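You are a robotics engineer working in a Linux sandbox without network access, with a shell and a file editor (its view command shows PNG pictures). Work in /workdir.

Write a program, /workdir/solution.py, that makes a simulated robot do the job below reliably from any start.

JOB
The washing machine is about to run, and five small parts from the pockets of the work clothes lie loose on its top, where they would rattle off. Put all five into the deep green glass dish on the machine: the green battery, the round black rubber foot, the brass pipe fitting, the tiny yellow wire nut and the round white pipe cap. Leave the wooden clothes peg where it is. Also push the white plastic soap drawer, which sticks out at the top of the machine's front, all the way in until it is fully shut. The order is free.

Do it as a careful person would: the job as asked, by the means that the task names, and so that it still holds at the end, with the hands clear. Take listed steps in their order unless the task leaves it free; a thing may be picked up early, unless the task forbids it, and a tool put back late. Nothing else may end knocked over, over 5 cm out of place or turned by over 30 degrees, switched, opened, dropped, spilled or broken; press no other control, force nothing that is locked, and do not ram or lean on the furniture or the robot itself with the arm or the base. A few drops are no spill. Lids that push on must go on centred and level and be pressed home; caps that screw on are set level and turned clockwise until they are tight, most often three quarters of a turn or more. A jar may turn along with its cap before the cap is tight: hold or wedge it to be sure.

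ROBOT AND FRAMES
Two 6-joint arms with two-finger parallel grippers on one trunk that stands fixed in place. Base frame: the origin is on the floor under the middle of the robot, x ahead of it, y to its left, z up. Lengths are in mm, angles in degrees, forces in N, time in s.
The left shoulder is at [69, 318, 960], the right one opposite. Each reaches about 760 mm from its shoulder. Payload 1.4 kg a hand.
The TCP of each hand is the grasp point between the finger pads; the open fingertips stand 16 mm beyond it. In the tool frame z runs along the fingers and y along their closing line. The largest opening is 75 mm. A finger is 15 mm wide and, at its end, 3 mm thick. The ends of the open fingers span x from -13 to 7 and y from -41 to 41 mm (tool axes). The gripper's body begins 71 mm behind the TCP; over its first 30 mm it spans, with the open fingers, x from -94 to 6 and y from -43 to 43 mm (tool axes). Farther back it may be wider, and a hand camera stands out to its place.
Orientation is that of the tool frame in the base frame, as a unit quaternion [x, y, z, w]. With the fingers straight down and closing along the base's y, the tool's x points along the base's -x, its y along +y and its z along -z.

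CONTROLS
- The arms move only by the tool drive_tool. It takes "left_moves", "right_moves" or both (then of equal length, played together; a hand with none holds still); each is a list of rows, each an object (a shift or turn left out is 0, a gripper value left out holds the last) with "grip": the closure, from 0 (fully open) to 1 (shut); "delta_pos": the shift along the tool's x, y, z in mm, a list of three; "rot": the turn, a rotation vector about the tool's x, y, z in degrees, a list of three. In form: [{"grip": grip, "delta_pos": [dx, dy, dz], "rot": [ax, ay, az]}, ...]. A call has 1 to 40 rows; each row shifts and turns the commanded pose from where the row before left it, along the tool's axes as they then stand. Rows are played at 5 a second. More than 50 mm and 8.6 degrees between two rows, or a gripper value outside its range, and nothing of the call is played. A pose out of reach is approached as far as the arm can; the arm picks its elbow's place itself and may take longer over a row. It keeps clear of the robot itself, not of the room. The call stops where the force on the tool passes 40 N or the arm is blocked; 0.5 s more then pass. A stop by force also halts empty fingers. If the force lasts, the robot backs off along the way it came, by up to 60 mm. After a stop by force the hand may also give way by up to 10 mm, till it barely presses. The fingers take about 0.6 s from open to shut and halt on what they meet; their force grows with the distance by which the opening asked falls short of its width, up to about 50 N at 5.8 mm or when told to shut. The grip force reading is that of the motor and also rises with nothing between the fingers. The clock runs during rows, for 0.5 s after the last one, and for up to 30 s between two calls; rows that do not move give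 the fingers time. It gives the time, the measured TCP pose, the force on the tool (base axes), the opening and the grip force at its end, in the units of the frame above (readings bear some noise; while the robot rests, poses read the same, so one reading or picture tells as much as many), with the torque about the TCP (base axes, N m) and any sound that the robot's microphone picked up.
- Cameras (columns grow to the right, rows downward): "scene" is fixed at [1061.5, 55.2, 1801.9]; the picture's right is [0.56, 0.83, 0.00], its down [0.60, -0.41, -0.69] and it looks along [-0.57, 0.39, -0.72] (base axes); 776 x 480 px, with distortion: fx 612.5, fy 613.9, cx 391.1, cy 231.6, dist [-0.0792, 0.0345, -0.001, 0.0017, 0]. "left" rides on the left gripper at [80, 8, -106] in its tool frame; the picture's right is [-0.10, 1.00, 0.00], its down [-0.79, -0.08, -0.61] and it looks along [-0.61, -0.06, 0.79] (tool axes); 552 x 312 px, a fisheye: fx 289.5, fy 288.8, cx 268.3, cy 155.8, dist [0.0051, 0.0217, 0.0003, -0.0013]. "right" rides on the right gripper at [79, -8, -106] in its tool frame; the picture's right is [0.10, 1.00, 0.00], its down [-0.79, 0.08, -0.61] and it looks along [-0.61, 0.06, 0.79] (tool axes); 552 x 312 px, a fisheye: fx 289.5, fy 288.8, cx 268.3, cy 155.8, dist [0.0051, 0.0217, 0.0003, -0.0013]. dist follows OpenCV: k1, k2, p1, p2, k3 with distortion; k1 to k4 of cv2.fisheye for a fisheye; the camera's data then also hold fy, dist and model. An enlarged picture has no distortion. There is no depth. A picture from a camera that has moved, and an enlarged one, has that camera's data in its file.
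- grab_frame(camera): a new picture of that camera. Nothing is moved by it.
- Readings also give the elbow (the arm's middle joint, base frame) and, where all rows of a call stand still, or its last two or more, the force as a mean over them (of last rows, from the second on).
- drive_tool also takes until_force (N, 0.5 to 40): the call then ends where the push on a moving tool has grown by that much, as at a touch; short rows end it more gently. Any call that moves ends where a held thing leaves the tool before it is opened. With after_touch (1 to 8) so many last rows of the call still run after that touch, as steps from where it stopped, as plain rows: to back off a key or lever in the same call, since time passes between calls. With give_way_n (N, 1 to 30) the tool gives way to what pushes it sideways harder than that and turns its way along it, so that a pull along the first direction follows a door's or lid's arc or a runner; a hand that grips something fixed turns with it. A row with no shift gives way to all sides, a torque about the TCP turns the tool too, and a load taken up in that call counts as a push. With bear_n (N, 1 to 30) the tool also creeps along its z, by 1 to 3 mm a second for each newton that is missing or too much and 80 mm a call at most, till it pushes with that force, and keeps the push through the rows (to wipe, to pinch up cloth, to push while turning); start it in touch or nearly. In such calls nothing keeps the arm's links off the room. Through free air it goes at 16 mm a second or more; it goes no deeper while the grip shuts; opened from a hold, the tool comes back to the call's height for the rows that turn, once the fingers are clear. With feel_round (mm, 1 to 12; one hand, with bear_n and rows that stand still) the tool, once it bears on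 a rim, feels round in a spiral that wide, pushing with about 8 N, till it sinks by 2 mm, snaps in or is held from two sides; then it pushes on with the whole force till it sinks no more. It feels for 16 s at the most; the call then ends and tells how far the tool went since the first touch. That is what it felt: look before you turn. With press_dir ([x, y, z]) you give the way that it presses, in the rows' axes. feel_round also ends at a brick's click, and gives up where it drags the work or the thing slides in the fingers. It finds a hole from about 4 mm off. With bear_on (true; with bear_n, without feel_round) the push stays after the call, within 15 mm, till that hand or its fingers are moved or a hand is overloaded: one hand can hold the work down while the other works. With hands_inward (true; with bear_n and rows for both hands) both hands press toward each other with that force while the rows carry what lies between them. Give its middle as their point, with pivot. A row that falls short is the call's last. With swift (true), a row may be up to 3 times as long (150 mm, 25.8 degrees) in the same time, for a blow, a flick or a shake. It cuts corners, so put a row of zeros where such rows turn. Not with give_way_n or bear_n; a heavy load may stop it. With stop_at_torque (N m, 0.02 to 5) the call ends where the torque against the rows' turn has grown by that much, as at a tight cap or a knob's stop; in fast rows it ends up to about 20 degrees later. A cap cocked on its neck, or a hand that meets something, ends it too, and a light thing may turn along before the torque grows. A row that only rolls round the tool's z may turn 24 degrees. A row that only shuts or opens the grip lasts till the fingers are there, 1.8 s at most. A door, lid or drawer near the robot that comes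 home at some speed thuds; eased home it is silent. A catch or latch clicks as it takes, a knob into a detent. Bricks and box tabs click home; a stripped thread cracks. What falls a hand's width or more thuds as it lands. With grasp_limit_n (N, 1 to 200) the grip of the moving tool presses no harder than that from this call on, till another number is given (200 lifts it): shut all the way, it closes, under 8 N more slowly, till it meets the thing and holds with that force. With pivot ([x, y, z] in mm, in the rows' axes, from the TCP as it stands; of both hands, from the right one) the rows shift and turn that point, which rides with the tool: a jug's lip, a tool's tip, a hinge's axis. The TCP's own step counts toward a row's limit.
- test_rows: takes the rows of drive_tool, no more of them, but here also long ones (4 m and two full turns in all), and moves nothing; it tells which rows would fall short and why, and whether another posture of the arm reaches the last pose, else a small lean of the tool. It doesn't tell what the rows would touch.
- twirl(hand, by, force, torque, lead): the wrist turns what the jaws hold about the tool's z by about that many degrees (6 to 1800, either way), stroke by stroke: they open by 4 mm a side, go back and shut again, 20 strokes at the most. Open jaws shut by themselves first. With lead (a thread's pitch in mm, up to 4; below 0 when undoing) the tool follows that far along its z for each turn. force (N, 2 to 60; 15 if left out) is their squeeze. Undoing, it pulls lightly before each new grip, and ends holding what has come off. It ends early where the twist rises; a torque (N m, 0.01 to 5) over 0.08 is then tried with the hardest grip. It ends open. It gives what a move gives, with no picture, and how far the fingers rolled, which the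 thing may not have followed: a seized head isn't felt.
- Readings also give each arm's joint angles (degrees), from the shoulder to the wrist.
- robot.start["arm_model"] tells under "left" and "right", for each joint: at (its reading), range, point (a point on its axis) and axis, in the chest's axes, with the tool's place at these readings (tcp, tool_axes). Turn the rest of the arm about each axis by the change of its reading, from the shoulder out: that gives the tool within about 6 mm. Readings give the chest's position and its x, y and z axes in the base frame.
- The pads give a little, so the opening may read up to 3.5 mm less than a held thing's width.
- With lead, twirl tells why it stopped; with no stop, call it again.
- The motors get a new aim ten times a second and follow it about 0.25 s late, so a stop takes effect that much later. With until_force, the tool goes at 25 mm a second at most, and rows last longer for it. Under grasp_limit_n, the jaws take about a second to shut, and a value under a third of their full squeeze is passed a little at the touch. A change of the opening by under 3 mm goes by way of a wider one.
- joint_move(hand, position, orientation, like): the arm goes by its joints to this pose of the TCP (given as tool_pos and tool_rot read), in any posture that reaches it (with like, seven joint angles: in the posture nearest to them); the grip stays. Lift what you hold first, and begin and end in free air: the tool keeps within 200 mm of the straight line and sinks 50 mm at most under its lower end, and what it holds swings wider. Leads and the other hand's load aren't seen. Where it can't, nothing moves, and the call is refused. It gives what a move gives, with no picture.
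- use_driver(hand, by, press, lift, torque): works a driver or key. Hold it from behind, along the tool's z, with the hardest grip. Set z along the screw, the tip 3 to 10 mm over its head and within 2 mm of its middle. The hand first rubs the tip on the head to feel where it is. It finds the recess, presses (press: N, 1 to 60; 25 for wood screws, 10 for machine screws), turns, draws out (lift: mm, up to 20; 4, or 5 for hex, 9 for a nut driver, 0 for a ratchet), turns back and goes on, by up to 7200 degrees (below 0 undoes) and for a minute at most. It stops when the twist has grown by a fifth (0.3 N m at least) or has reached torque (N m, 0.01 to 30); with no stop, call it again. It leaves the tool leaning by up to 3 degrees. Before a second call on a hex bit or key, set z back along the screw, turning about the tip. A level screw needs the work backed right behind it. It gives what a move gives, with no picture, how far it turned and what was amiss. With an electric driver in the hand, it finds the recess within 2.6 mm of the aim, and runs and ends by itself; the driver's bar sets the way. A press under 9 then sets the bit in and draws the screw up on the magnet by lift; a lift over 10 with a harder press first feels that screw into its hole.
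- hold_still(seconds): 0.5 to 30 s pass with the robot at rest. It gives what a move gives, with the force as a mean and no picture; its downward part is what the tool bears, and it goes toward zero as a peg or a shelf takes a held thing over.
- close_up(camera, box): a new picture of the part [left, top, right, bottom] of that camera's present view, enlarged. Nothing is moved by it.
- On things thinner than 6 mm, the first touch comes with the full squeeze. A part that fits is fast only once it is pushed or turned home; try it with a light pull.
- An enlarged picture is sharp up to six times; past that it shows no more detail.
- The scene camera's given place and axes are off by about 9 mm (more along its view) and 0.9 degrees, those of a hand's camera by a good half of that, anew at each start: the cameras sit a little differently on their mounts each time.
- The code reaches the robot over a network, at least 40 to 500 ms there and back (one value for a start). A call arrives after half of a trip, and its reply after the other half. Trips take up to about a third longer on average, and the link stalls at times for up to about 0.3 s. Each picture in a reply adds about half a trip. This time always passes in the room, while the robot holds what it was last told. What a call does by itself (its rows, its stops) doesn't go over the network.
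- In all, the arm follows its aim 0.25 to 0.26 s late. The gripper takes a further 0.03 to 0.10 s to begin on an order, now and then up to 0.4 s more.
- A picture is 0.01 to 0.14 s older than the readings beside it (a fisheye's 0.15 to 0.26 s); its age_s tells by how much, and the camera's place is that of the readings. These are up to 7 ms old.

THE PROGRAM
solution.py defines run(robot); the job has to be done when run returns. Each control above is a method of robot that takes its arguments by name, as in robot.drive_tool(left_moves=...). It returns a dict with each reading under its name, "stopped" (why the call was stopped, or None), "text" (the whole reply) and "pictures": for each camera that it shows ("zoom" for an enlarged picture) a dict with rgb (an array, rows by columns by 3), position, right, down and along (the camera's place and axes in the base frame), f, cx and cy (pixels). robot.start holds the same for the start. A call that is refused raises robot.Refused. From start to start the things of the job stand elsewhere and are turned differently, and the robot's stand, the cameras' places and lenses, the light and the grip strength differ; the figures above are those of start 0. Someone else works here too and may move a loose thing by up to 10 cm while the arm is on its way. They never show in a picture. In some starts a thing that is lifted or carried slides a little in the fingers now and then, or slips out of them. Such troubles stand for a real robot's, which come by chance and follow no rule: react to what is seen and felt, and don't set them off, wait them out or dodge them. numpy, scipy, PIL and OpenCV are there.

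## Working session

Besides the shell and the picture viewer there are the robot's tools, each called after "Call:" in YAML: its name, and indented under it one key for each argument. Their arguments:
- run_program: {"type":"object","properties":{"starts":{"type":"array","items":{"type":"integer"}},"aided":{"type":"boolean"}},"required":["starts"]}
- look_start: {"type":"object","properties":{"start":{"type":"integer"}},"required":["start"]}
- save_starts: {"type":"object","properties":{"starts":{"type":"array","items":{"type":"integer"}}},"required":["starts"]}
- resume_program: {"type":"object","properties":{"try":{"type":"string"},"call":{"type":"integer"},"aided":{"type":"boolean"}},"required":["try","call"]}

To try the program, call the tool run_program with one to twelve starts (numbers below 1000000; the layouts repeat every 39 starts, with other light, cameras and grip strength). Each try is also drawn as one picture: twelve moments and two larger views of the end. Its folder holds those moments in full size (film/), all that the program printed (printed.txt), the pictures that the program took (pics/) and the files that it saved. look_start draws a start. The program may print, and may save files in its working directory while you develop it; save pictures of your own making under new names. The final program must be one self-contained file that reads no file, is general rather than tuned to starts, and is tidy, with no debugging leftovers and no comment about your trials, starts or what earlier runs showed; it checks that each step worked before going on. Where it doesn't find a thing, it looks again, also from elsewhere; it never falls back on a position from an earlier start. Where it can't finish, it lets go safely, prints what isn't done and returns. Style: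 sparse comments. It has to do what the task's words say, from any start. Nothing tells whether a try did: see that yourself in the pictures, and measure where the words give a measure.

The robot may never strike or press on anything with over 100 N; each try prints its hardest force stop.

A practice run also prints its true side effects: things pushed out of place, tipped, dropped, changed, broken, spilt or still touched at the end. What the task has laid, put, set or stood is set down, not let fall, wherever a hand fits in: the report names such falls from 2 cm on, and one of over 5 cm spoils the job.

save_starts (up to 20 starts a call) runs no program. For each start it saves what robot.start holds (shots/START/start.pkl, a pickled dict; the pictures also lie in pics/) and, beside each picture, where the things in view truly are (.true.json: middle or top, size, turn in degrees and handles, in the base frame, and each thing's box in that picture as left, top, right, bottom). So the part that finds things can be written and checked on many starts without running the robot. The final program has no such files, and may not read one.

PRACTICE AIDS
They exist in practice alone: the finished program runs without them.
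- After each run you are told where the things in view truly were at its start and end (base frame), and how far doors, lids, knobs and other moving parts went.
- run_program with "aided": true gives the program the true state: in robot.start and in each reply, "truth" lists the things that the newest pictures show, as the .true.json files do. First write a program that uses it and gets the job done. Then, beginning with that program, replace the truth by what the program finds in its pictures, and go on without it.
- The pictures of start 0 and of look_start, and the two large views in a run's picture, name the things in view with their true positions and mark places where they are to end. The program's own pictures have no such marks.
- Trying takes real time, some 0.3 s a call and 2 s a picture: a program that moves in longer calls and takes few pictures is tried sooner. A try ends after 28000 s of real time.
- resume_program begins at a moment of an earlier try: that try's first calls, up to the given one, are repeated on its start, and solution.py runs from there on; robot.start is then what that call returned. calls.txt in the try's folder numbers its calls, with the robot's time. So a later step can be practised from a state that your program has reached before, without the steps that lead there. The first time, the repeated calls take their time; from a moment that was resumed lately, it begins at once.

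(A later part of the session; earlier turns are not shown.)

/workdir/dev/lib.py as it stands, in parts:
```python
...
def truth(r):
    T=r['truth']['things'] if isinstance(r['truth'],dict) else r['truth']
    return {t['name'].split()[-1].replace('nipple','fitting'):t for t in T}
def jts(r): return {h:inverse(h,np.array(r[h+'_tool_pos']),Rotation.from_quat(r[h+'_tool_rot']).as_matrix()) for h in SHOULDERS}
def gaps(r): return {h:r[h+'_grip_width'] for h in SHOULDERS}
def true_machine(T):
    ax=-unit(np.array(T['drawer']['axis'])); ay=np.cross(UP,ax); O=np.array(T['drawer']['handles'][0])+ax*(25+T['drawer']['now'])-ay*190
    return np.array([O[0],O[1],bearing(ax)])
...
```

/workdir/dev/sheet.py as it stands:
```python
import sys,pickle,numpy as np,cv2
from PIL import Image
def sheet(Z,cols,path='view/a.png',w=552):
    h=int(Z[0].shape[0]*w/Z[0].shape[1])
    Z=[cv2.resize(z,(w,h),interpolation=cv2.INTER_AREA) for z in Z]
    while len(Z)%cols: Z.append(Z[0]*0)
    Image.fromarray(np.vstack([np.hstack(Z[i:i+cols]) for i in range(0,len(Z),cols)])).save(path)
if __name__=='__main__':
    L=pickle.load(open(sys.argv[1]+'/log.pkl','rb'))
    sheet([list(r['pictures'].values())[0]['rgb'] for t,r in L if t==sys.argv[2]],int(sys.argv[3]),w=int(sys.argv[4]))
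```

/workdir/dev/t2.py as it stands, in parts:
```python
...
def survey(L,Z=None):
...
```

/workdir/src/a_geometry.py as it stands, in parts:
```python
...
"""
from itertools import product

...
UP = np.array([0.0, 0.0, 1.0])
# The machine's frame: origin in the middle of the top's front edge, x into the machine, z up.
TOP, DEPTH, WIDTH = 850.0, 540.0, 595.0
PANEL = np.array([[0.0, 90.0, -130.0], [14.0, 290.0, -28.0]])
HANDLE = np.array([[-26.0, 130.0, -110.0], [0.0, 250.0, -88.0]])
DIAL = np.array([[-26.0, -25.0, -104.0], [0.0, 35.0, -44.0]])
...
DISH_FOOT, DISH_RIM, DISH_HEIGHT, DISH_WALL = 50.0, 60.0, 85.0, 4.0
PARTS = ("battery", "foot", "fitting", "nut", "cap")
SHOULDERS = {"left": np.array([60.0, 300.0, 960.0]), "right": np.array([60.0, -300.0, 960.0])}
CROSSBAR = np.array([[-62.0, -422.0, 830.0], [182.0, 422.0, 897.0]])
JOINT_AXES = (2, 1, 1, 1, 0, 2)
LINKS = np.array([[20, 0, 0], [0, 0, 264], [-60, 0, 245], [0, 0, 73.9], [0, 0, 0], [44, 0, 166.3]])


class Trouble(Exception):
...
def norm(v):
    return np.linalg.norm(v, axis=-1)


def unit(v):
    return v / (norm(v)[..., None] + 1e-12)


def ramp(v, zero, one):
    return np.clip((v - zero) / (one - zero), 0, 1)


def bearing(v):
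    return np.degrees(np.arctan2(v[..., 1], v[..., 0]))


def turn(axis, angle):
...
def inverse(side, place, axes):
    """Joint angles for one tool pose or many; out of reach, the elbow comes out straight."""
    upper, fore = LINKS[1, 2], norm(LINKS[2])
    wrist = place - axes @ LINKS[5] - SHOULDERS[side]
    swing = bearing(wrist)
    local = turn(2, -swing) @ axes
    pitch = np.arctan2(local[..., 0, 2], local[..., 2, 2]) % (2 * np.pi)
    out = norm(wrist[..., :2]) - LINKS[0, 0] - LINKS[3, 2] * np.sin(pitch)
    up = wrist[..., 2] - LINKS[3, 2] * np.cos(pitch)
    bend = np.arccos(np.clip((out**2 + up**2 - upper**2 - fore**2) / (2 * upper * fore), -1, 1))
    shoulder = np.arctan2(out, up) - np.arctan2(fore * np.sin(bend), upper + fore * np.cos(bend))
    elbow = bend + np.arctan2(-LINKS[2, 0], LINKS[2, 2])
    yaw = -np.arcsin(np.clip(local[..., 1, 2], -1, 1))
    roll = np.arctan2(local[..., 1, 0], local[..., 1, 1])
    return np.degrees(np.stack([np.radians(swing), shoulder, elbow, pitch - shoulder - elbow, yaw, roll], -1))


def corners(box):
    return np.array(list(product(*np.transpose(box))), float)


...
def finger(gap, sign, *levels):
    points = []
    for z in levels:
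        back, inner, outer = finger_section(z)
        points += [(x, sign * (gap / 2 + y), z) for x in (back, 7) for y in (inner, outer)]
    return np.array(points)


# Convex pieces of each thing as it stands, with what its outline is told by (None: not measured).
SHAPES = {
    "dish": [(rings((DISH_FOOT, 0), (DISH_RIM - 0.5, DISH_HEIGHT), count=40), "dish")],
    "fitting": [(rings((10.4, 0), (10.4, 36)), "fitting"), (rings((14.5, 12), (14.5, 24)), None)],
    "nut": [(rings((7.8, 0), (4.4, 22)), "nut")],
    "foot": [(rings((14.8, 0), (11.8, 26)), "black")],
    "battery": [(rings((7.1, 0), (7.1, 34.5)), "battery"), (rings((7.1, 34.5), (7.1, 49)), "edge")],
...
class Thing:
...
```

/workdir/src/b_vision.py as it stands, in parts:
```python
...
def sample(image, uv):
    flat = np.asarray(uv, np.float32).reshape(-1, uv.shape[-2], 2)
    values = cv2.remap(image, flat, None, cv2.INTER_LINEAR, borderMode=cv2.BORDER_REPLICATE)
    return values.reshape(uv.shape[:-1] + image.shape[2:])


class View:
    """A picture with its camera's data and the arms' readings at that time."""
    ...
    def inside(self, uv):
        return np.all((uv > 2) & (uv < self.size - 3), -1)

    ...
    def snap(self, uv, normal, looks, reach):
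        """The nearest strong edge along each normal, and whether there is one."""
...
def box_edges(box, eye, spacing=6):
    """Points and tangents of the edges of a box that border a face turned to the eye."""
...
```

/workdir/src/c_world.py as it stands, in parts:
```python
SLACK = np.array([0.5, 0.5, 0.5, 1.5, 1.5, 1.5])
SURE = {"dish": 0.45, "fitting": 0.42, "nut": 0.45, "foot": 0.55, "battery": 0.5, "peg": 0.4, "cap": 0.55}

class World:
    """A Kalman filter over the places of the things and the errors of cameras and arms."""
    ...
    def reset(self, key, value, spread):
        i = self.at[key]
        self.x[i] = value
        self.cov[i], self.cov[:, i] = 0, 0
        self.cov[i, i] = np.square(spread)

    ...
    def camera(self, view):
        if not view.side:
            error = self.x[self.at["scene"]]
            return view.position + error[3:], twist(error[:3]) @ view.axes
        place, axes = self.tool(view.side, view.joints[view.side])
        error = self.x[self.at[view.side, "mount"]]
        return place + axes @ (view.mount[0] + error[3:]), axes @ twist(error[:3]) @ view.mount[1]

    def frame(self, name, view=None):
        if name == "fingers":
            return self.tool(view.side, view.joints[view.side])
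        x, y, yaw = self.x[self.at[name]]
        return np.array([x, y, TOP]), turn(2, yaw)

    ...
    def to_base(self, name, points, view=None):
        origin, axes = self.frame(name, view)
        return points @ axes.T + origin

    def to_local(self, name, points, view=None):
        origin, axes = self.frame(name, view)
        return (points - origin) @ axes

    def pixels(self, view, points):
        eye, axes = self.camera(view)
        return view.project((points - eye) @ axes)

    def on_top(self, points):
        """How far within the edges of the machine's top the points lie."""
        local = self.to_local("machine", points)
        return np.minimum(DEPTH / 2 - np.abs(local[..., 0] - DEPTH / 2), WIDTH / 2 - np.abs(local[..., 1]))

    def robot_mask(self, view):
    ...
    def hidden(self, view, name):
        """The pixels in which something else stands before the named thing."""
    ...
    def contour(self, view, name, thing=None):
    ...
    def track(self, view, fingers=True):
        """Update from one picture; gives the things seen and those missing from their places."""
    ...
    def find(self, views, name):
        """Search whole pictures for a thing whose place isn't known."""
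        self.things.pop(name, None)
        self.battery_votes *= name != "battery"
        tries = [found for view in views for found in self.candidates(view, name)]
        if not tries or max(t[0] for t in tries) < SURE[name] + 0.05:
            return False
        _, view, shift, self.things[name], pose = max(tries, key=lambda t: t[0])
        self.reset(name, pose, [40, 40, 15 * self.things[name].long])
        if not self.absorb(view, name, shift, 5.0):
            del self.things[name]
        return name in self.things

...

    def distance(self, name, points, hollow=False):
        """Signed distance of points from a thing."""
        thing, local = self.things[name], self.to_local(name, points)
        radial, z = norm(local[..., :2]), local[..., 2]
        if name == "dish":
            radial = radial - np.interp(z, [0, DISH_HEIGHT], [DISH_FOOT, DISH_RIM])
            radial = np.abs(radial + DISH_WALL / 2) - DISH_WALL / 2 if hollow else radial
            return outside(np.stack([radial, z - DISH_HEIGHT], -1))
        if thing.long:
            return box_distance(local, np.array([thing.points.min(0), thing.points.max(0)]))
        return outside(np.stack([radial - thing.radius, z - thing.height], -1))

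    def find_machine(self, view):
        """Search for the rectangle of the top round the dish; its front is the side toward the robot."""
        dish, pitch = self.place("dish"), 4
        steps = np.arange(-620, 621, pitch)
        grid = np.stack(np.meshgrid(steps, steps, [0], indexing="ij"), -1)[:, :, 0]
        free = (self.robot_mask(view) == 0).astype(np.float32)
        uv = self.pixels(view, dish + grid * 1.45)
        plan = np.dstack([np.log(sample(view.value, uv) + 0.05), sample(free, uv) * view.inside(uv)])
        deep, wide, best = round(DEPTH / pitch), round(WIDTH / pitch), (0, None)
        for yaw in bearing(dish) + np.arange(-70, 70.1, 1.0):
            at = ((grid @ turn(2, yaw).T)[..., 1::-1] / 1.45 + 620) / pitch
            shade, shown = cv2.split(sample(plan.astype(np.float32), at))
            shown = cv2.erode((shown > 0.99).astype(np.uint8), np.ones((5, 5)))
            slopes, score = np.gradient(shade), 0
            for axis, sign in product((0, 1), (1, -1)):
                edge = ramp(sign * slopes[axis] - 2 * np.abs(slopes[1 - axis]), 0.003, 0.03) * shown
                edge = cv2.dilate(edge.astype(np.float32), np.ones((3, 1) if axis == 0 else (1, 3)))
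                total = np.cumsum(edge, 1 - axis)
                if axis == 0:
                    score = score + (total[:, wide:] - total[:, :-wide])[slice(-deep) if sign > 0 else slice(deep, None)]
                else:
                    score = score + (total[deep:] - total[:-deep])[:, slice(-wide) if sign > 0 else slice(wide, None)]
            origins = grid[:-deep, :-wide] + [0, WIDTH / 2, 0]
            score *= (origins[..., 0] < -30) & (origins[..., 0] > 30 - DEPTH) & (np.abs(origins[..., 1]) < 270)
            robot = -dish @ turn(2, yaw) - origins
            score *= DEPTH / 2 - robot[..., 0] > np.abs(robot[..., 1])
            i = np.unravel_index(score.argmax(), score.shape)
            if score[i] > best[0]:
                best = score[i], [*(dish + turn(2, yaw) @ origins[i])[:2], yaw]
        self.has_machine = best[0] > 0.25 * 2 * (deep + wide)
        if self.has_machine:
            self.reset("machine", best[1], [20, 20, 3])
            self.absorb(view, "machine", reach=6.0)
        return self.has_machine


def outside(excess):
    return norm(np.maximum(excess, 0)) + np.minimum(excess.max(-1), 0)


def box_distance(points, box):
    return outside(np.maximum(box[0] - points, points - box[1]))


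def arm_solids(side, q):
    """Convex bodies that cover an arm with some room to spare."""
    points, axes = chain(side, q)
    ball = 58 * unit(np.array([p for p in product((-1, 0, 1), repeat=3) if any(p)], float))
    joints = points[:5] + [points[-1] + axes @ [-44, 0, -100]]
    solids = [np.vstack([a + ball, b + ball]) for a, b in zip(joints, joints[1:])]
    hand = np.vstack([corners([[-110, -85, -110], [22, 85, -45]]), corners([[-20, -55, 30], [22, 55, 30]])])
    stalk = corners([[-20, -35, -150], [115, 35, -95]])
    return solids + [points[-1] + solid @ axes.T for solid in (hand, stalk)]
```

View /workdir/view/a.png

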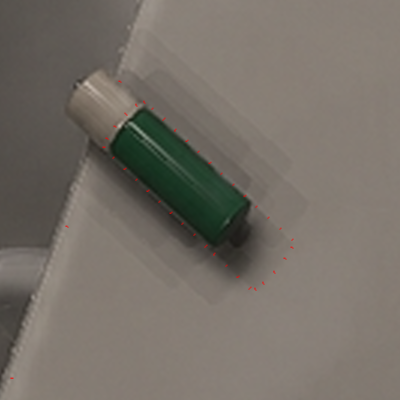

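```bash
cd /workdir && sed -i 's/"peg": 0.4, "cap": 0.55}/"peg": 0.4, "cap": 0.42}/; s/max(t\[0\] for t in tries) < SURE\[name\] + 0.05/max(t[0] for t in tries) < SURE[name] + (0.16 if name == "cap" else 0.05)/' src/c_world.py && cat > dev/t7.py <<'E'
__name__='x'
exec(open('/workdir/dev/t2.py').read())
import collections
def pinned(L):
    W,T=survey(L); W.has_machine=False; V=[]
    for n in W.things:
        if n=='peg': continue
        i=W.at[n][:2]; K=W.cov[:,i]@np.linalg.inv(W.cov[np.ix_(i,i)]+np.eye(2)*0.3); W.x=W.x+K@(np.array(T[n]['centre'][:2])-W.x[i]); W.cov=W.cov-K@W.cov[i]
    W.reset('machine',true_machine(T),[0,0,0])
    for t,r in L:
        if t=='go': last=r
        if t in('tile','scene'): v=View(list(r['pictures'].values())[0],None,jts(last),gaps(last))
        elif t=='hand': v=View(r['pictures'][r['hand']],r['hand'],jts(last),gaps(last))
        else: continue
        W.track(v); yield t,W,v
if len(sys.argv)>1:
  for d in sorted(glob.glob('runs/010_start*')):
    E=collections.defaultdict(list)
    for t,W,v in pinned(pickle.load(open(d+'/log.pkl','rb'))):
        if t=='scene': continue
        p,uv,n,l=W.contour(v,'machine'); f,g=v.snap(uv,n,l,12. if t=='tile' else 6.); g&=v.inside(f)&(sample(W.hidden(v,'machine'),f)==0)
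        eye,ax=W.camera(v)
        for pp,ff in zip(p[g],f[g]):
            ray=ax@v.ray(ff); P=W.to_local('machine',eye+ray*(848.5-eye[2])/ray[2])
            if unit(ray)[2]>-0.35: continue
            k='front' if pp[0]<2 else 'back' if pp[0]>DEPTH-2 else 'left' if pp[1]>0 else 'right'
            E[k].append(P[0] if k in('front','back') else P[1])
    print(d,{k:(round(float(np.median(E[k])),1),len(E[k])) for k in sorted(E)})
E
python dev/t7.py 1
```

```text
runs/010_start1 {'back': (550.1, 74), 'front': (3.8, 3), 'left': (297.0, 99), 'right': (-299.1, 91)}
runs/010_start12 {'back': (552.1, 73), 'front': (0.7, 18), 'left': (298.5, 115), 'right': (-301.3, 34)}
runs/010_start19 {'back': (548.7, 75), 'front': (3.3, 2), 'left': (297.2, 85), 'right': (-301.2, 54)}
runs/010_start24 {'back': (547.1, 30), 'left': (299.3, 59), 'right': (-298.2, 69)}
runs/010_start26 {'back': (546.0, 17), 'front': (2.0, 20), 'left': (298.4, 70), 'right': (-298.1, 20)}
runs/010_start33 {'back': (550.4, 41), 'front': (-2.8, 1), 'left': (297.9, 37), 'right': (-298.2, 53)}
runs/010_start5 {'back': (546.6, 2), 'front': (1.5, 26), 'left': (296.4, 54), 'right': (-299.3, 35)}
runs/010_start7 {'back': (549.2, 59), 'front': (2.5, 20), 'left': (297.9, 130), 'right': (-300.6, 32)}
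```

```bash
cd /workdir && sed -i 's/TOP, DEPTH, WIDTH = 850.0, 540.0, 595.0/TOP, DEPTH, WIDTH = 850.0, 550.0, 600.0/' src/a_geometry.py && cat > dev/t8.py <<'E'
sys_argv=None
import sys; sys.argv=sys.argv[:1]
exec(open('/workdir/dev/t7.py').read())
Z=[]
def dd(W,v,out,k):
    im=cv2.resize(np.ascontiguousarray(v.picture['rgb']),None,fx=k,fy=k,interpolation=cv2.INTER_CUBIC)
    eye=W.to_local('machine',W.camera(v)[0]); U=[]
    for b in (PANEL-[out,0,0],HANDLE-[out,0,0],DIAL):
        p,t=box_edges(b,eye); U.append(W.pixels(v,W.to_base('machine',p)))
        for a in U[-1]: cv2.circle(im,tuple(int(x) for x in (a+.5)*k),1,(255,0,0),-1)
    return cv2.getRectSubPix(im,(600,500),tuple(map(float,U[0].mean(0)*k)))
for s in (1,7,24):
    for t,W,v in pinned(pickle.load(open(f'runs/010_start{s}/log.pkl','rb'))):
        if t=='scene': v0=v
    Z.append(dd(W,v0,100,3))
sheet(Z,3,w=600)
for d in ('004_start0','007_start20'):
    L=pickle.load(open(f'runs/{d}/log.pkl','rb')); print([(t,truth(r).get('drawer',{}).get('now')) for t,r in L if r.get('pictures')])
E
python dev/t8.py
```

```text
[('start', 100.0), ('hand', 100.0), ('hand', 100.0), ('hand', 100.0), ('hand', 100.0), ('hand', 100.0), ('hand', 100.0), ('hand', 100.0), ('hand', 100.0), ('hand', 100.0), ('hand', 100.0), ('hand', 100.0), ('hand', 100.0), ('hand', 100.0), ('hand', 100.0), ('hand', 100.0), ('hand', 100.0), ('hand', 100.0), ('hand', 100.0)]
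[('start', 100.0), ('z', 100.0), ('z', 100.0), ('z', 100.0), ('z', 100.0), ('z', 100.0), ('hand', 100.0), ('hand', 100.0), ('hz', 100.0), ('hand', 100.0), ('hand', 100.0), ('hand', 100.0), ('hand', 100.0), ('hand', 100.0), ('hz', 100.0), ('hand', 100.0), ('hand', 100.0), ('hand', 100.0), ('hand', 100.0), ('hand', 100.0), ('hz', 100.0), ('hand', 100.0), ('hand', 100.0), ('hand', 100.0), ('hand', 100.0), ('hand', 100.0), ('hz', 100.0), ('hand', 100.0), ('hand', 100.0), ('hand', 100.0), ('hand', 100.0), ('hand', 100.0), ('hz', 100.0), ('hand', 100.0), ('hand', 100.0), ('hand', 100.0), ('hand', 100.0), ('z', 100.0), ('hand', 100.0), ('hand', 100.0), ('hand', -0.0), ('z', -0.0), ('hand', -0.0), ('hand', -0.0), ('z', -0.0)]
```

View /workdir/view/a.png

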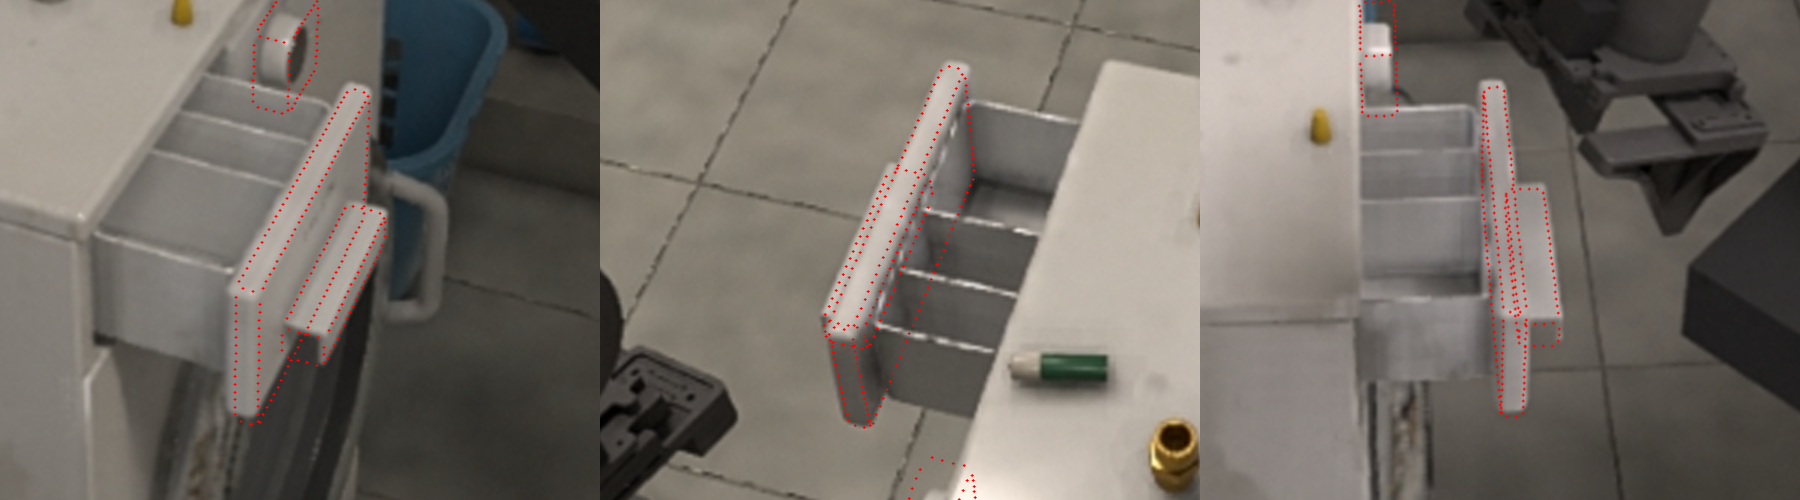

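```bash
cd /workdir && python - <<'E'
s=open('src/a_geometry.py').read()
a=s.index("DIAL = "); b=s.index("DISH_FOOT, DISH_RIM")
s=s[:a]+'''BODY = np.array([[0.0, -WIDTH / 2, -TOP], [DEPTH, WIDTH / 2, 0.0]])
# Kept clear of: the controls, the door, the sink beside the machine and the wall behind it.
KEEP_OUT = np.array([[[-28, -300, -TOP], [0, 45, -38]], [[-75, -300, -TOP], [0, 300, -150]],
                     [[-60, 380, -TOP], [600, 1000, 70]], [[560, -1000, -TOP], [900, 1000, 1000]]])
'''+s[b:]
s=s.replace('''CROSSBAR = np.array([[-62.0, -422.0, 830.0], [182.0, 422.0, 897.0]])
''','''TRUNK = np.array([[[-62, -422, 0], [182, 422, 897]], [[5, -350, 0], [120, -250, 1010]], [[5, 250, 0], [120, 350, 1010]]])
''')
s=s.replace('''[44, 0, 166.3]])
''','''[44, 0, 166.3]])
JOINT_RANGE = np.array([[-145, -80, 34, -87, -85, -116], [145, 115, 172, 87, 85, 116]])
''')
s=s.replace('''"""Joint angles for one tool pose or many; out of reach, the elbow comes out straight."""
    upper, fore = LINKS[1, 2], norm(LINKS[2])''','''"""Joint angles for one tool pose or many; out of reach, the tool falls short."""
    upper, fore, crook = LINKS[1, 2], norm(LINKS[2]), np.arctan2(-LINKS[2, 0], LINKS[2, 2])''')
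s=s.replace('''-1, 1))
    shoulder =''','''-1, 1))
    bend = np.maximum(bend, np.radians(JOINT_RANGE[0, 2]) - crook)
    shoulder =''').replace("elbow = bend + np.arctan2(-LINKS[2, 0], LINKS[2, 2])","elbow = bend + crook")
s=s.replace('''# Convex pieces of each''','''def hand_points(side, gap):
    """Points on the outside of a hand: fingers, body, camera and its stalk."""
    levels = (16, 9, 2, -5, -12, -19, -26, -33, -38, -42, -46, -48.5, -51, -62)
    body = list(product(np.linspace(-95, 7, 5), np.linspace(-43, 43, 5), (-64, -86)))
    camera = corners([[75, -11, -133], [97, 11, -111]]) + [0, 8 if side == "left" else -8, 0]
    stalk = [(x, 0, -116) for x in range(0, 75, 12)]
    return np.vstack([finger(gap, -1, *levels), finger(gap, 1, *levels), body, camera, stalk])


def posed(points, place, axes):
    return points @ np.swapaxes(axes, -1, -2) + place[..., None, :]


def attitude(heading, tilt, lean=0.0):
    """Tool axes with the fingers tilted from straight down toward a heading, then leant sideways."""
    return turn(2, heading) @ turn(0, lean) @ turn(1, 180 - tilt)


def grid(*values):
    return [v.ravel() for v in np.meshgrid(*values)]


# Convex pieces of each''')
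open('src/a_geometry.py','w').write(s)

s=open('src/c_world.py').read()
s=s.replace('''    def distance(self, name, points, hollow=False):''','''    def distance(self, name, points, hollow=False):''')
s=s.replace('''            radial = radial - np.interp(z, [0, DISH_HEIGHT], [DISH_FOOT, DISH_RIM])
            radial = np.abs(radial + DISH_WALL / 2) - DISH_WALL / 2 if hollow else radial
            return outside(np.stack([radial, z - DISH_HEIGHT], -1))''','''            inner = np.interp(z, [0, DISH_HEIGHT], [DISH_FOOT, DISH_RIM]) - DISH_WALL if hollow else -DISH_RIM
            return outside(np.stack([np.maximum(radial - DISH_RIM, inner - radial), z - DISH_HEIGHT], -1))''')
s=s.replace("grid = np.stack(np.meshgrid(steps","cells = np.stack(np.meshgrid(steps").replace("dish + grid * 1.45","dish + cells * 1.45").replace("((grid @ turn","((cells @ turn").replace("origins = grid[","origins = cells[")
s=s.replace('''        return self.has_machine

''','''        return self.has_machine

    def measure_drawer(self, view):
        """How far the drawer sticks out; None where its front isn't seen."""
        eye, mask = self.to_local("machine", self.camera(view)[0]), self.robot_mask(view)
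        best = 0.4, None
        for out in np.arange(0, 210, 2.0):
            points, tangents = map(np.vstack, zip(*[box_edges(box - [out, 0, 0], eye) for box in (PANEL, HANDLE)]))
            uv, ahead = self.pixels(view, self.to_base("machine", np.stack([points, points + tangents])))
            normal = unit(ahead - uv)[:, ::-1] * [1, -1]
            edge = np.max([view.edge(uv + k * normal, normal, 0.03) * (1 - abs(k) / 20) for k in range(-4, 5)], 0)
            in_front = points[:, 0] + (eye[0] - points[:, 0]) * points[:, 2] / (points[:, 2] - eye[2]) < 0
            shown = in_front & (points[:, 0] < 1) & view.inside(uv) & (sample(mask, uv) == 0)
            best = max(best, (np.where(shown, edge, 0.25).mean(), out), key=lambda b: b[0])
        return best[1]

    def clearance(self, points, skip=(), hollow=False):
        """The least distance of each set of points from all that is known to be there."""
        tray = np.array([[-self.drawer, PANEL[0, 1], -TOP], PANEL[1]])
        boxes = [*KEEP_OUT, tray, HANDLE - [self.drawer, 0, 0]] + [BODY] * ("machine" not in skip)
        local = self.to_local("machine", points)
        gaps = [box_distance(local, box) for box in boxes if self.has_machine]
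        gaps += [box_distance(points, box) - 10 for box in TRUNK]
        gaps += [self.distance(name, points, hollow) for name in self.things if name not in skip]
        return np.min(gaps, (0, -1))

''')
open('src/c_world.py','w').write(s)
E
cat > src/d_plans.py <<'E'


Plan = namedtuple("Plan", "cost place axes gap")
FINGERTIP = np.array([1.0, 0.0, 16.0])


def strain(side, place, axes):
    """From 0 to 1 as a pose nears the ends of the joints' ranges, and infinite beyond."""
    q = inverse(side, place, axes)
    room = (np.minimum(q - JOINT_RANGE[0], JOINT_RANGE[1] - q) - [4, 4, 1, 5, 6, 6]).min(-1)
    return np.where(room < 0, np.inf, ramp(room, 10, 0))


def cheapest(cost, count):
    order = np.argsort(cost)[:count]
    return order[np.isfinite(cost[order])]


def best_plan(cost, place, axes, gap):
    for i in cheapest(cost, 1):
        return Plan(cost[i], place[i], axes[i], np.broadcast_to(gap, cost.shape)[i])
    return None


def tightness(room, least, ample):
    return np.where(room < least, np.inf, ramp(room, ample, least) ** 2)


def plan_grasp(world, side, name):
    thing, (centre, frame) = world.things[name], world.frame(name)
    ways = [(frame[:, 1], 2 * thing.radius, 40, 0)] + [(frame[:, 0], 2 * thing.half_length, 22, 3)] * thing.long
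    plans = []
    for (across, width, slant, extra), spare in product(ways, (22, 12)):
        heading, tilt, lean, depth = grid(bearing(centre - SHOULDERS[side]) + np.arange(-112, 113, 8.0),
                                          np.r_[-10:40:8.0, 42:68:2.0], np.arange(-30, 31, 7.5), [6, 11])
        axes, hand = attitude(heading, tilt, lean), hand_points(side, min(width + spare, 75))
        heights = axes[:, 2] @ hand.T
        tips, rest = heights[:, hand[:, 2] > 0].min(1), heights[:, hand[:, 2] < -30].min(1)
        place = centre + 3 * axes[:, :, 0] * (depth[:, None] < 10) - axes[:, :, 2] * depth[:, None]
        place[:, 2] = TOP + np.maximum((1 if thing.lying else 4) - tips, 5 - rest)
        upper_tip = place[:, 2] - TOP + axes[:, 2] @ [5, 0, 16] + np.abs(axes[:, 2, 1]) * width / 2
        bite = (thing.radius if thing.lying else thing.height - 4) - upper_tip
        askew = np.degrees(np.arccos(np.minimum(np.abs(turn(2, heading)[:, :, 1] @ across), 1))) * thing.long
        cost = (extra + (22 - spare) / 8 + (depth - 6) / 4 + ((tilt - 20) / 30) ** 2 + np.abs(lean) / 7
                + np.abs(heading - heading.mean()) / 120 + 4 * tightness(slant - askew, 0, slant)
                + 6 * tightness(bite, 0, 5 if thing.lying else 13)
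                + 2 * strain(side, place, axes) + np.minimum(strain(side, place + 50 * UP, axes), 2))
        i = cheapest(cost, 500)
        if len(i):
            room = world.clearance(posed(hand, place[i], axes[i]), skip=("machine", name))
            plans.append(best_plan(cost[i] + 8 * tightness(room, 2, 16), place[i], axes[i], min(width + spare, 75)))
        if plans and plans[-1] and plans[-1].cost < 2:
            break
    return min(filter(None, plans), key=lambda plan: plan.cost, default=None)


def plan_release(world, side, load, gap, floor):
    """The pose in which the load hangs lowest in the dish while nothing touches the glass."""
    dish = world.place("dish")
    outward = unit((dish - SHOULDERS[side]) * [1, 1, 0])
    heading, tilt, shift = grid([-24.0, 0, 24], np.arange(8, 91, 4.0), np.arange(-40, 17, 4.0))
    axes = attitude(bearing(outward) + heading, tilt)
    body = np.vstack([hand_points(side, gap), load])
    place = dish + shift[:, None] * outward - axes @ load.mean(0)
    place[:, 2] = TOP + DISH_HEIGHT + 60
    spill = DISH_RIM - DISH_WALL - norm((posed(load, place, axes) - dish)[..., :2]).max(1)
    cost = np.abs(heading) / 12 + tilt / 20 + 25 * tightness(spill, 1, 16)
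    cost[np.isinf(strain(side, place - 45 * UP, axes))] = np.inf
    sinking, fits = cheapest(cost, len(cost)), np.zeros(len(cost), bool)
    while len(sinking):
        points = posed(body, place[sinking] - 3 * UP, axes[sinking])
        sinking = sinking[(world.clearance(points, hollow=True) > 9) & (points[:, -len(load):, 2].min(1) > floor)]
        place[sinking, 2] -= 3
        fits[sinking] = True
    cost += (place + axes @ load.mean(0))[:, 2] - TOP + 12 * strain(side, place, axes)
    return best_plan(np.where(fits, cost, np.inf), place, axes, gap)


def plan_push(world, side):
    """The pose in which shut fingers touch the front of the drawer when that is home."""
    yaw, out = bearing(world.frame("machine")[1][:, 0]), world.drawer
    heading, tilt, lean, y = grid(np.arange(-120, 121, 15.0), np.arange(0, 71, 10.0), np.arange(-45, 46, 15.0),
                                  PANEL[:, 1].mean() + np.array([-50, 0, 50]))
    axes, inward = attitude(yaw + heading, tilt, lean), turn(2, yaw)[:, 0]
    place = world.to_base("machine", np.stack([0 * y, y, 0 * y - 58], -1)) - axes @ FINGERTIP
    cost = (6 * tightness(axes[:, :, 2] @ inward, 0.2, 0.8) + np.abs(tilt - 45) / 40 + np.abs(lean) / 40
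            + np.abs(heading) / 100 + np.abs(y - y.mean()) / 50)
    start = place - (out + 25) * inward
    cost += sum(strain(side, p, axes) for p in (place + 20 * inward, start, start + 130 * UP))
    i, hand = cheapest(cost, 500), hand_points(side, 0)
    for opening, touch in ((0, place[i]), (out, start[i])):
        world.drawer = opening
        cost[i] += 4 * tightness(world.clearance(posed(hand[hand[:, 2] < -20], touch, axes[i])), 8, 25)
    return best_plan(cost[i], place[i], axes[i], 0)
E
sed -i 's/^from itertools import product/from collections import namedtuple\nfrom itertools import product/' src/a_geometry.py
cat > dev/t9.py <<'E'
exec(open('/workdir/dev/lib.py').read())
def true_world(s):
    T={}
    for f in glob.glob(f'shots/{s}/pics/*.true.json'): T.update(truth({'truth':json.load(open(f))}))
    W=World(); W.has_machine=True; W.drawer=100.; W.x[W.at['machine']]=true_machine(T)
    for n in SHAPES:
        if n in T: W.things[n]=Thing(n,n=='battery'); W.x[W.at[n]]=*T[n]['centre'][:2],T[n]['yaw']
    return W,T
def desc(p):
    R=p.axes; lean=np.degrees(np.arcsin(R[2,1])); return '%.1f t%.0f l%.0f'%(p.cost,np.degrees(np.arctan2(-R[2,0],-R[2,2])),lean)
if __name__=='__main__':
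  for s in map(int,sys.argv[1:]) if len(sys.argv)>1 else range(39):
    if s==6: continue
    W,T=true_world(s); t=time.time(); out=[]
    P={h:plan_push(W,h) for h in SHOULDERS}; h=min(P,key=lambda h:P[h].cost if P[h] else 1e9); out.append('push '+(h[0]+desc(P[h]) if P[h] else 'NONE'))
    W.drawer=0; hd=min(SHOULDERS,key=lambda h:norm(W.place('dish')-SHOULDERS[h])); falls=[]
    while any(n in W.things for n in PARTS):
        G=[(p.cost+8*(h!=hd),n,h,p) for n in PARTS if n in W.things for h in SHOULDERS for p in [plan_grasp(W,h,n)] if p]
        if not G: out.append('NOGRASP %s'%[n for n in PARTS if n in W.things]); break
        c,n,h,p=min(G,key=lambda g:g[0]); load=(W.to_base(n,W.things[n].points[::3])-p.place)@p.axes; w=2*W.things.pop(n).radius
        if p.cost>4: out.append(n+' '+h[0]+desc(p)+' z%.0f'%p.place[2])
        r=plan_release(W,h,load,w+10,860) or plan_release(W,hd,load,w+10,860)
        falls.append(round(posed(load,r.place,r.axes)[:,2].min()-854) if r else n)
    print(s,'%.0fs'%(time.time()-t),'; '.join(out),falls,desc(r) if r else '',flush=True)
E
(OMP_NUM_THREADS=1 python dev/t9.py $(seq 0 18) > /tmp/a.txt 2>&1 & OMP_NUM_THREADS=1 python dev/t9.py $(seq 19 38) > /tmp/b.txt 2>&1; wait); cat /tmp/a.txt /tmp/b.txt
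```

```text
0 11s push l2.5 t70 l0 [45, 42, 46, 47, 46] 70.0 t48 l0
1 14s push r0.6 t70 l0 [41, 40, 40, 36, 34] 51.8 t36 l0
2 8s push l0.6 t70 l0 [62, 57, 64, 62, 62] 82.2 t68 l0
3 14s push l0.6 t70 l0; cap r6.2 t56 l0 z873 [39, 41, 39, 30, 35] 58.8 t40 l0
4 5s push l0.6 t70 l0 [71, 71, 73, 66, 68] 89.2 t76 l0
5 6s push l0.6 t70 l0; battery r7.5 t54 l0 z868 [65, 67, 68, 70, 75] 102.9 t80 l0
7 13s push r0.6 t70 l0 [43, 44, 42, 39, 43] 67.1 t44 l0
8 8s push l0.6 t70 l0 [68, 65, 66, 65, 60] 82.6 t68 l0
9 11s push NONE [51, 49, 49, 50, 53] 66.3 t52 l0
10 5s push l0.6 t70 l0 [71, 73, 72, 69, 75] 103.0 t80 l0
11 17s push r1.6 t70 l0 [43, 39, 40, 41, 40] 60.2 t36 l0
12 16s push r2.7 t50 l-45 [43, 40, 41, 39, 36] 55.2 t40 l0
13 14s push r0.6 t70 l0 [47, 46, 46, 46, 43] 62.4 t48 l0
14 5s push l0.6 t70 l0 [80, 70, 75, 78, 75] 101.8 t80 l0
15 11s push NONE [55, 52, 53, 52, 48] 73.0 t52 l0
16 6s push l1.2 t70 l0; battery r4.4 t52 l0 z866; cap l4.8 t56 l0 z873 [70, 68, 68, 76, 75] 121.8 t88 l0
17 16s push r0.6 t70 l0 [44, 43, 42, 42, 44] 66.6 t44 l0
18 8s push l0.6 t70 l0 [68, 70, 68, 69, 65] 90.2 t72 l0
19 12s push l3.3 t70 l0 [42, 42, 44, 43, 42] 59.1 t40 l0
20 15s push r0.6 t70 l0 [37, 36, 38, 32, 36] 58.7 t32 l0
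21 8s push l0.6 t70 l0 [61, 63, 60, 62, 63] 88.0 t64 l0
22 13s push l0.6 t70 l0 [47, 46, 46, 43, 39] 58.7 t44 l0
23 12s push l4.2 t70 l0 [44, 42, 42, 43, 42] 58.0 t40 l0
24 10s push l2.5 t70 l0; NOGRASP ['battery'] [45, 45, 47, 47] 68.0 t44 l0
25 12s push NONE [46, 48, 46, 46, 45] 61.9 t48 l0
26 6s push l0.6 t70 l0; cap r7.6 t56 l0 z873; nut r17.9 t56 l-30 z875 [63, 69, 70, 66, 66] 86.8 t72 l0
27 11s push l4.2 t70 l0 [47, 46, 46, 43, 47] 68.7 t48 l0
28 19s push r0.6 t70 l0 [35, 37, 38, 38, 35] 51.4 t32 l0
29 15s push r0.6 t70 l0 [42, 42, 43, 42, 45] 69.8 t44 l0
30 11s push l0.6 t70 l0 [52, 54, 53, 53, 52] 73.1 t56 l0
31 7s push l0.6 t70 l0; cap r4.8 t56 l0 z873 [71, 68, 65, 69, 66] 91.1 t72 l0
32 9s push l0.6 t70 l0 [58, 67, 62, 62, 65] 85.2 t68 l0
33 5s push l0.6 t70 l0; NOGRASP ['cap'] [66, 71, 75, 74] 101.6 t72 l0
34 13s push r0.6 t70 l0 [52, 49, 51, 49, 50] 70.8 t52 l0
35 9s push l0.6 t70 l0; battery r4.8 t52 l0 z866 [61, 64, 61, 63, 61] 80.4 t68 l0
36 4s push l0.6 t70 l0; battery r7.6 t52 l0 z866 [75, 78, 78, 75, 75] 103.2 t80 l0
37 5s push l0.6 t70 l0 [71, 74, 74, 72, 70] 97.3 t76 l0
38 7s push l0.6 t70 l0 [65, 61, 67, 68, 79] 124.4 t88 l0
```

```bash
cd /workdir && cat > dev/t10.py <<'E'
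__name__='x'
exec(open('/workdir/dev/t9.py').read())
Z=[]
for s in (9,15,25,24,33,26):
    W,T=true_world(s); print(s,W.x[W.at['machine']],T['drawer']['handles'],{n:W.x[W.at[n]].tolist() for n in W.things})
    Z.append(cv2.imread(f'shots/{s}/pics/000_scene.png')[...,::-1])
sheet(Z[:4],2,w=776)
E
python dev/t10.py
```

```text
9 [471.7 330.   45. ] [[249.0, 376.0, 751.0]] {'dish': [622.0, 617.0, 117.0], 'fitting': [483.0, 378.0, -156.0], 'nut': [393.0, 468.0, 157.0], 'foot': [639.0, 354.0, 95.0], 'battery': [706.0, 281.0, -130.0], 'cap': [467.0, 641.0, 41.0], 'peg': [771.0, 489.0, 45.0]}
15 [471.7 330.   45. ] [[249.0, 376.0, 751.0]] {'dish': [650.0, 595.0, 97.0], 'fitting': [367.0, 477.0, -171.0], 'nut': [335.0, 600.0, -17.0], 'foot': [537.0, 385.0, -150.0], 'battery': [561.0, 271.0, 63.0], 'cap': [413.0, 424.0, -100.0], 'peg': [769.0, 486.0, 45.0]}
25 [471.7 330.   45. ] [[249.0, 376.0, 751.0]] {'dish': [636.0, 551.0, -57.0], 'fitting': [453.0, 427.0, -101.0], 'nut': [422.0, 405.0, 109.0], 'foot': [421.0, 481.0, 31.0], 'battery': [532.0, 455.0, -82.0], 'cap': [469.0, 658.0, -131.0], 'peg': [746.0, 463.0, 45.0]}
24 [506.7 366.   45. ] [[284.0, 412.0, 751.0]] {'dish': [644.0, 508.0, 137.0], 'fitting': [542.0, 412.0, -148.0], 'nut': [410.0, 499.0, 119.0], 'foot': [630.0, 387.0, -17.0], 'battery': [774.0, 235.0, -142.0], 'cap': [458.0, 602.0, -49.0], 'peg': [818.0, 384.0, 45.0]}
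33 [ 472.  -188.7  -45. ] [[518.0, 34.0, 751.0]] {'dish': [810.0, -334.0, -135.0], 'fitting': [712.0, -153.0, 179.0], 'nut': [624.0, -77.0, 132.0], 'foot': [679.0, -335.0, -22.0], 'battery': [377.0, -315.0, -22.0], 'cap': [742.0, -70.0, 48.0], 'peg': [626.0, -484.0, -45.0]}
26 [ 567. -100.   -0.] [[442.0, 90.0, 751.0]] {'dish': [772.0, -96.0, 169.0], 'fitting': [616.0, 21.0, 170.0], 'nut': [721.0, 0.0, 39.0], 'foot': [612.0, -55.0, -134.0], 'battery': [588.0, -319.0, 157.0], 'cap': [654.0, 77.0, -22.0], 'peg': [800.0, -247.0, 0.0]}
```

View /workdir/view/a.png

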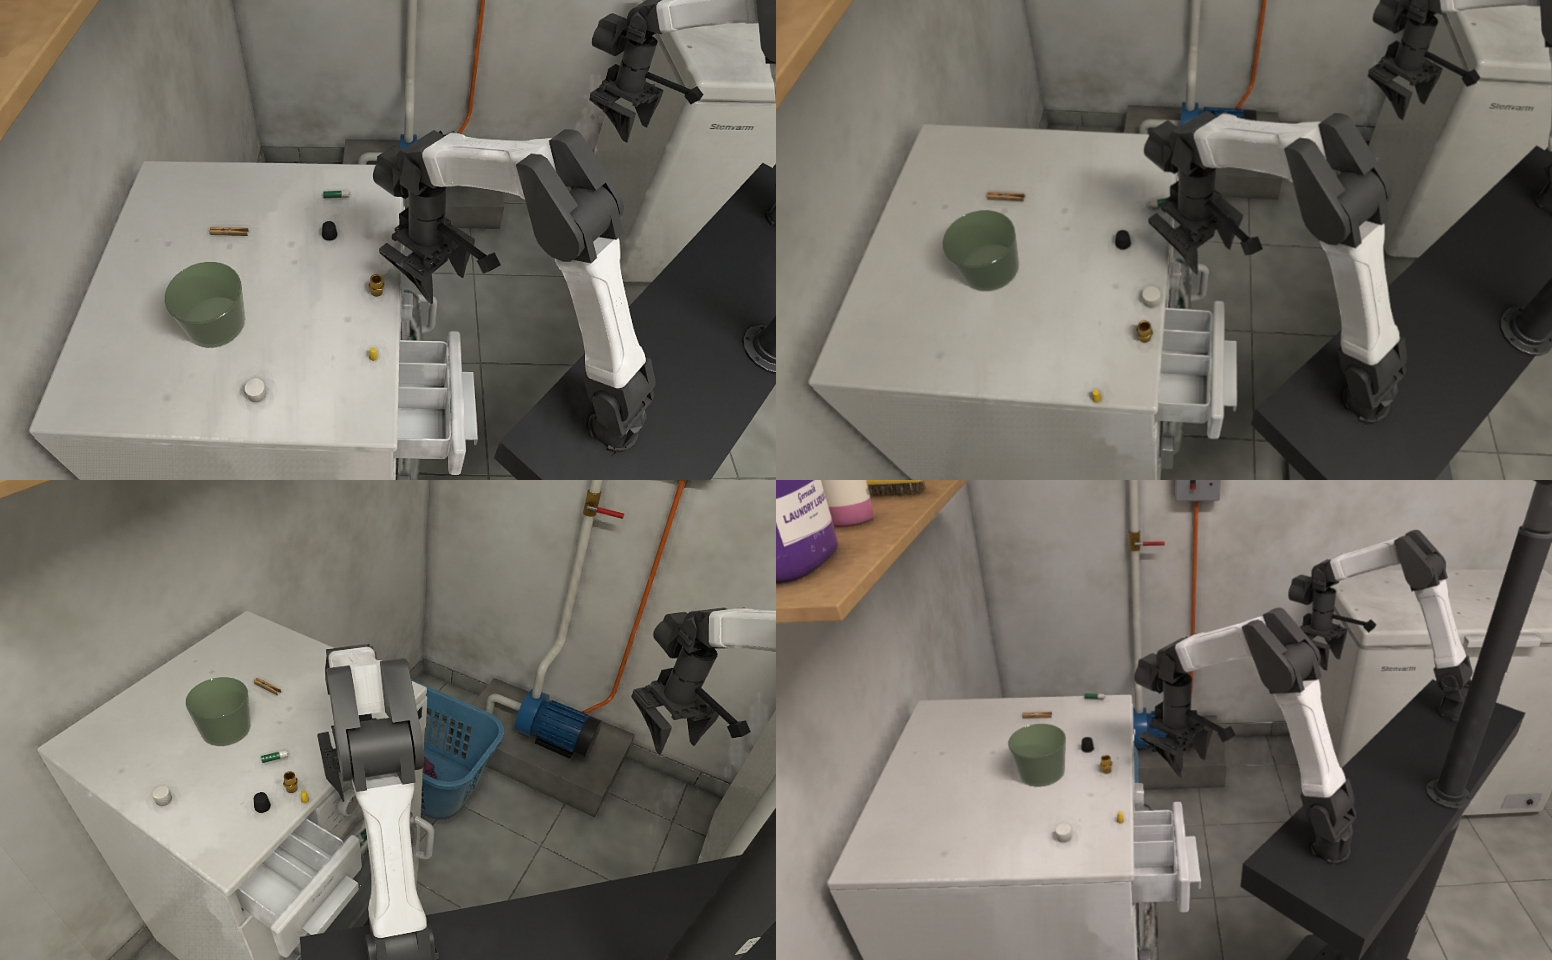

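```bash
cd /workdir && python - <<'E'
s=open('src/d_plans.py').read()
s=s.replace('''        heights = axes[:, 2] @ hand.T
        tips, rest = heights[:, hand[:, 2] > 0].min(1), heights[:, hand[:, 2] < -30].min(1)
        place = centre + 3 * axes[:, :, 0] * (depth[:, None] < 10) - axes[:, :, 2] * depth[:, None]
        place[:, 2] = TOP + np.maximum((1 if thing.lying else 4) - tips, 5 - rest)
''','''        place = centre + 3 * axes[:, :, 0] * (depth[:, None] < 10) - axes[:, :, 2] * depth[:, None]
        tips, camera = posed(hand[hand[:, 2] > 15], place, axes), posed(hand[hand[:, 0] > 30], place, axes)
        camera = np.where(world.on_top(camera) > -8, camera[..., 2], np.inf)
        place[:, 2] += TOP + np.maximum((1 if thing.lying else 4) - tips[..., 2].min(1), 5 - camera.min(1))
''').replace("42:68:2.0","42:80:2.0").replace("np.array([-50, 0, 50])","np.array([-78, -40, 0, 40, 78])")
open('src/d_plans.py','w').write(s)
E
sed -i "s/if p.cost>4: out/if p.cost>4 or h!=hd: out/; s/r=plan_release(W,h,load,w+10,860) or plan_release(W,hd,load,w+10,860)/r=plan_release(W,h,load,w+10,860)/" dev/t9.py
(OMP_NUM_THREADS=1 python dev/t9.py 9 24 33 26 5 > /tmp/a.txt 2>&1 & OMP_NUM_THREADS=1 python dev/t9.py 10 16 31 36 38 12 > /tmp/b.txt 2>&1; wait); cat /tmp/a.txt /tmp/b.txt
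```

```text
9 13s push l4.7 t70 l-15 [51, 49, 49, 50, 50] 67.5 t52 l0
24 14s push l2.7 t70 l0; battery l7.6 t64 l0 z864 [45, 45, 47, 47, 43] 64.7 t44 l0
33 6s push l0.6 t70 l0; cap r12.1 t76 l7 z868 [66, 71, 75, 74, 72] 96.2 t72 l0
26 7s push l0.6 t70 l0; nut r17.9 t56 l-30 z875 [63, 69, 70, 71, 66] 86.8 t72 l0
5 7s push l0.6 t70 l0; battery r7.5 t54 l0 z868; cap l1.5 t56 l0 z869 [65, 67, 68, 70, 76] 103.0 t80 l0
10 7s push l0.6 t70 l0 [71, 73, 72, 69, 76] 99.3 t72 l0
16 6s push l1.2 t70 l0; battery r4.4 t52 l0 z866; cap l4.8 t56 l0 z873 [70, 68, 68, 76, 75] 121.8 t88 l0
31 8s push l0.6 t70 l0 [71, 68, 65, 69, 71] 95.7 t72 l0
36 5s push l0.6 t70 l0; battery r7.6 t52 l0 z866 [75, 78, 78, 77, 75] 102.1 t84 l0
38 9s push l0.6 t70 l0 [65, 61, 67, 68, 72] 95.1 t68 l0
12 15s push r2.6 t60 l-30 [40, 41, 39, 43, 36] 55.2 t40 l0
```

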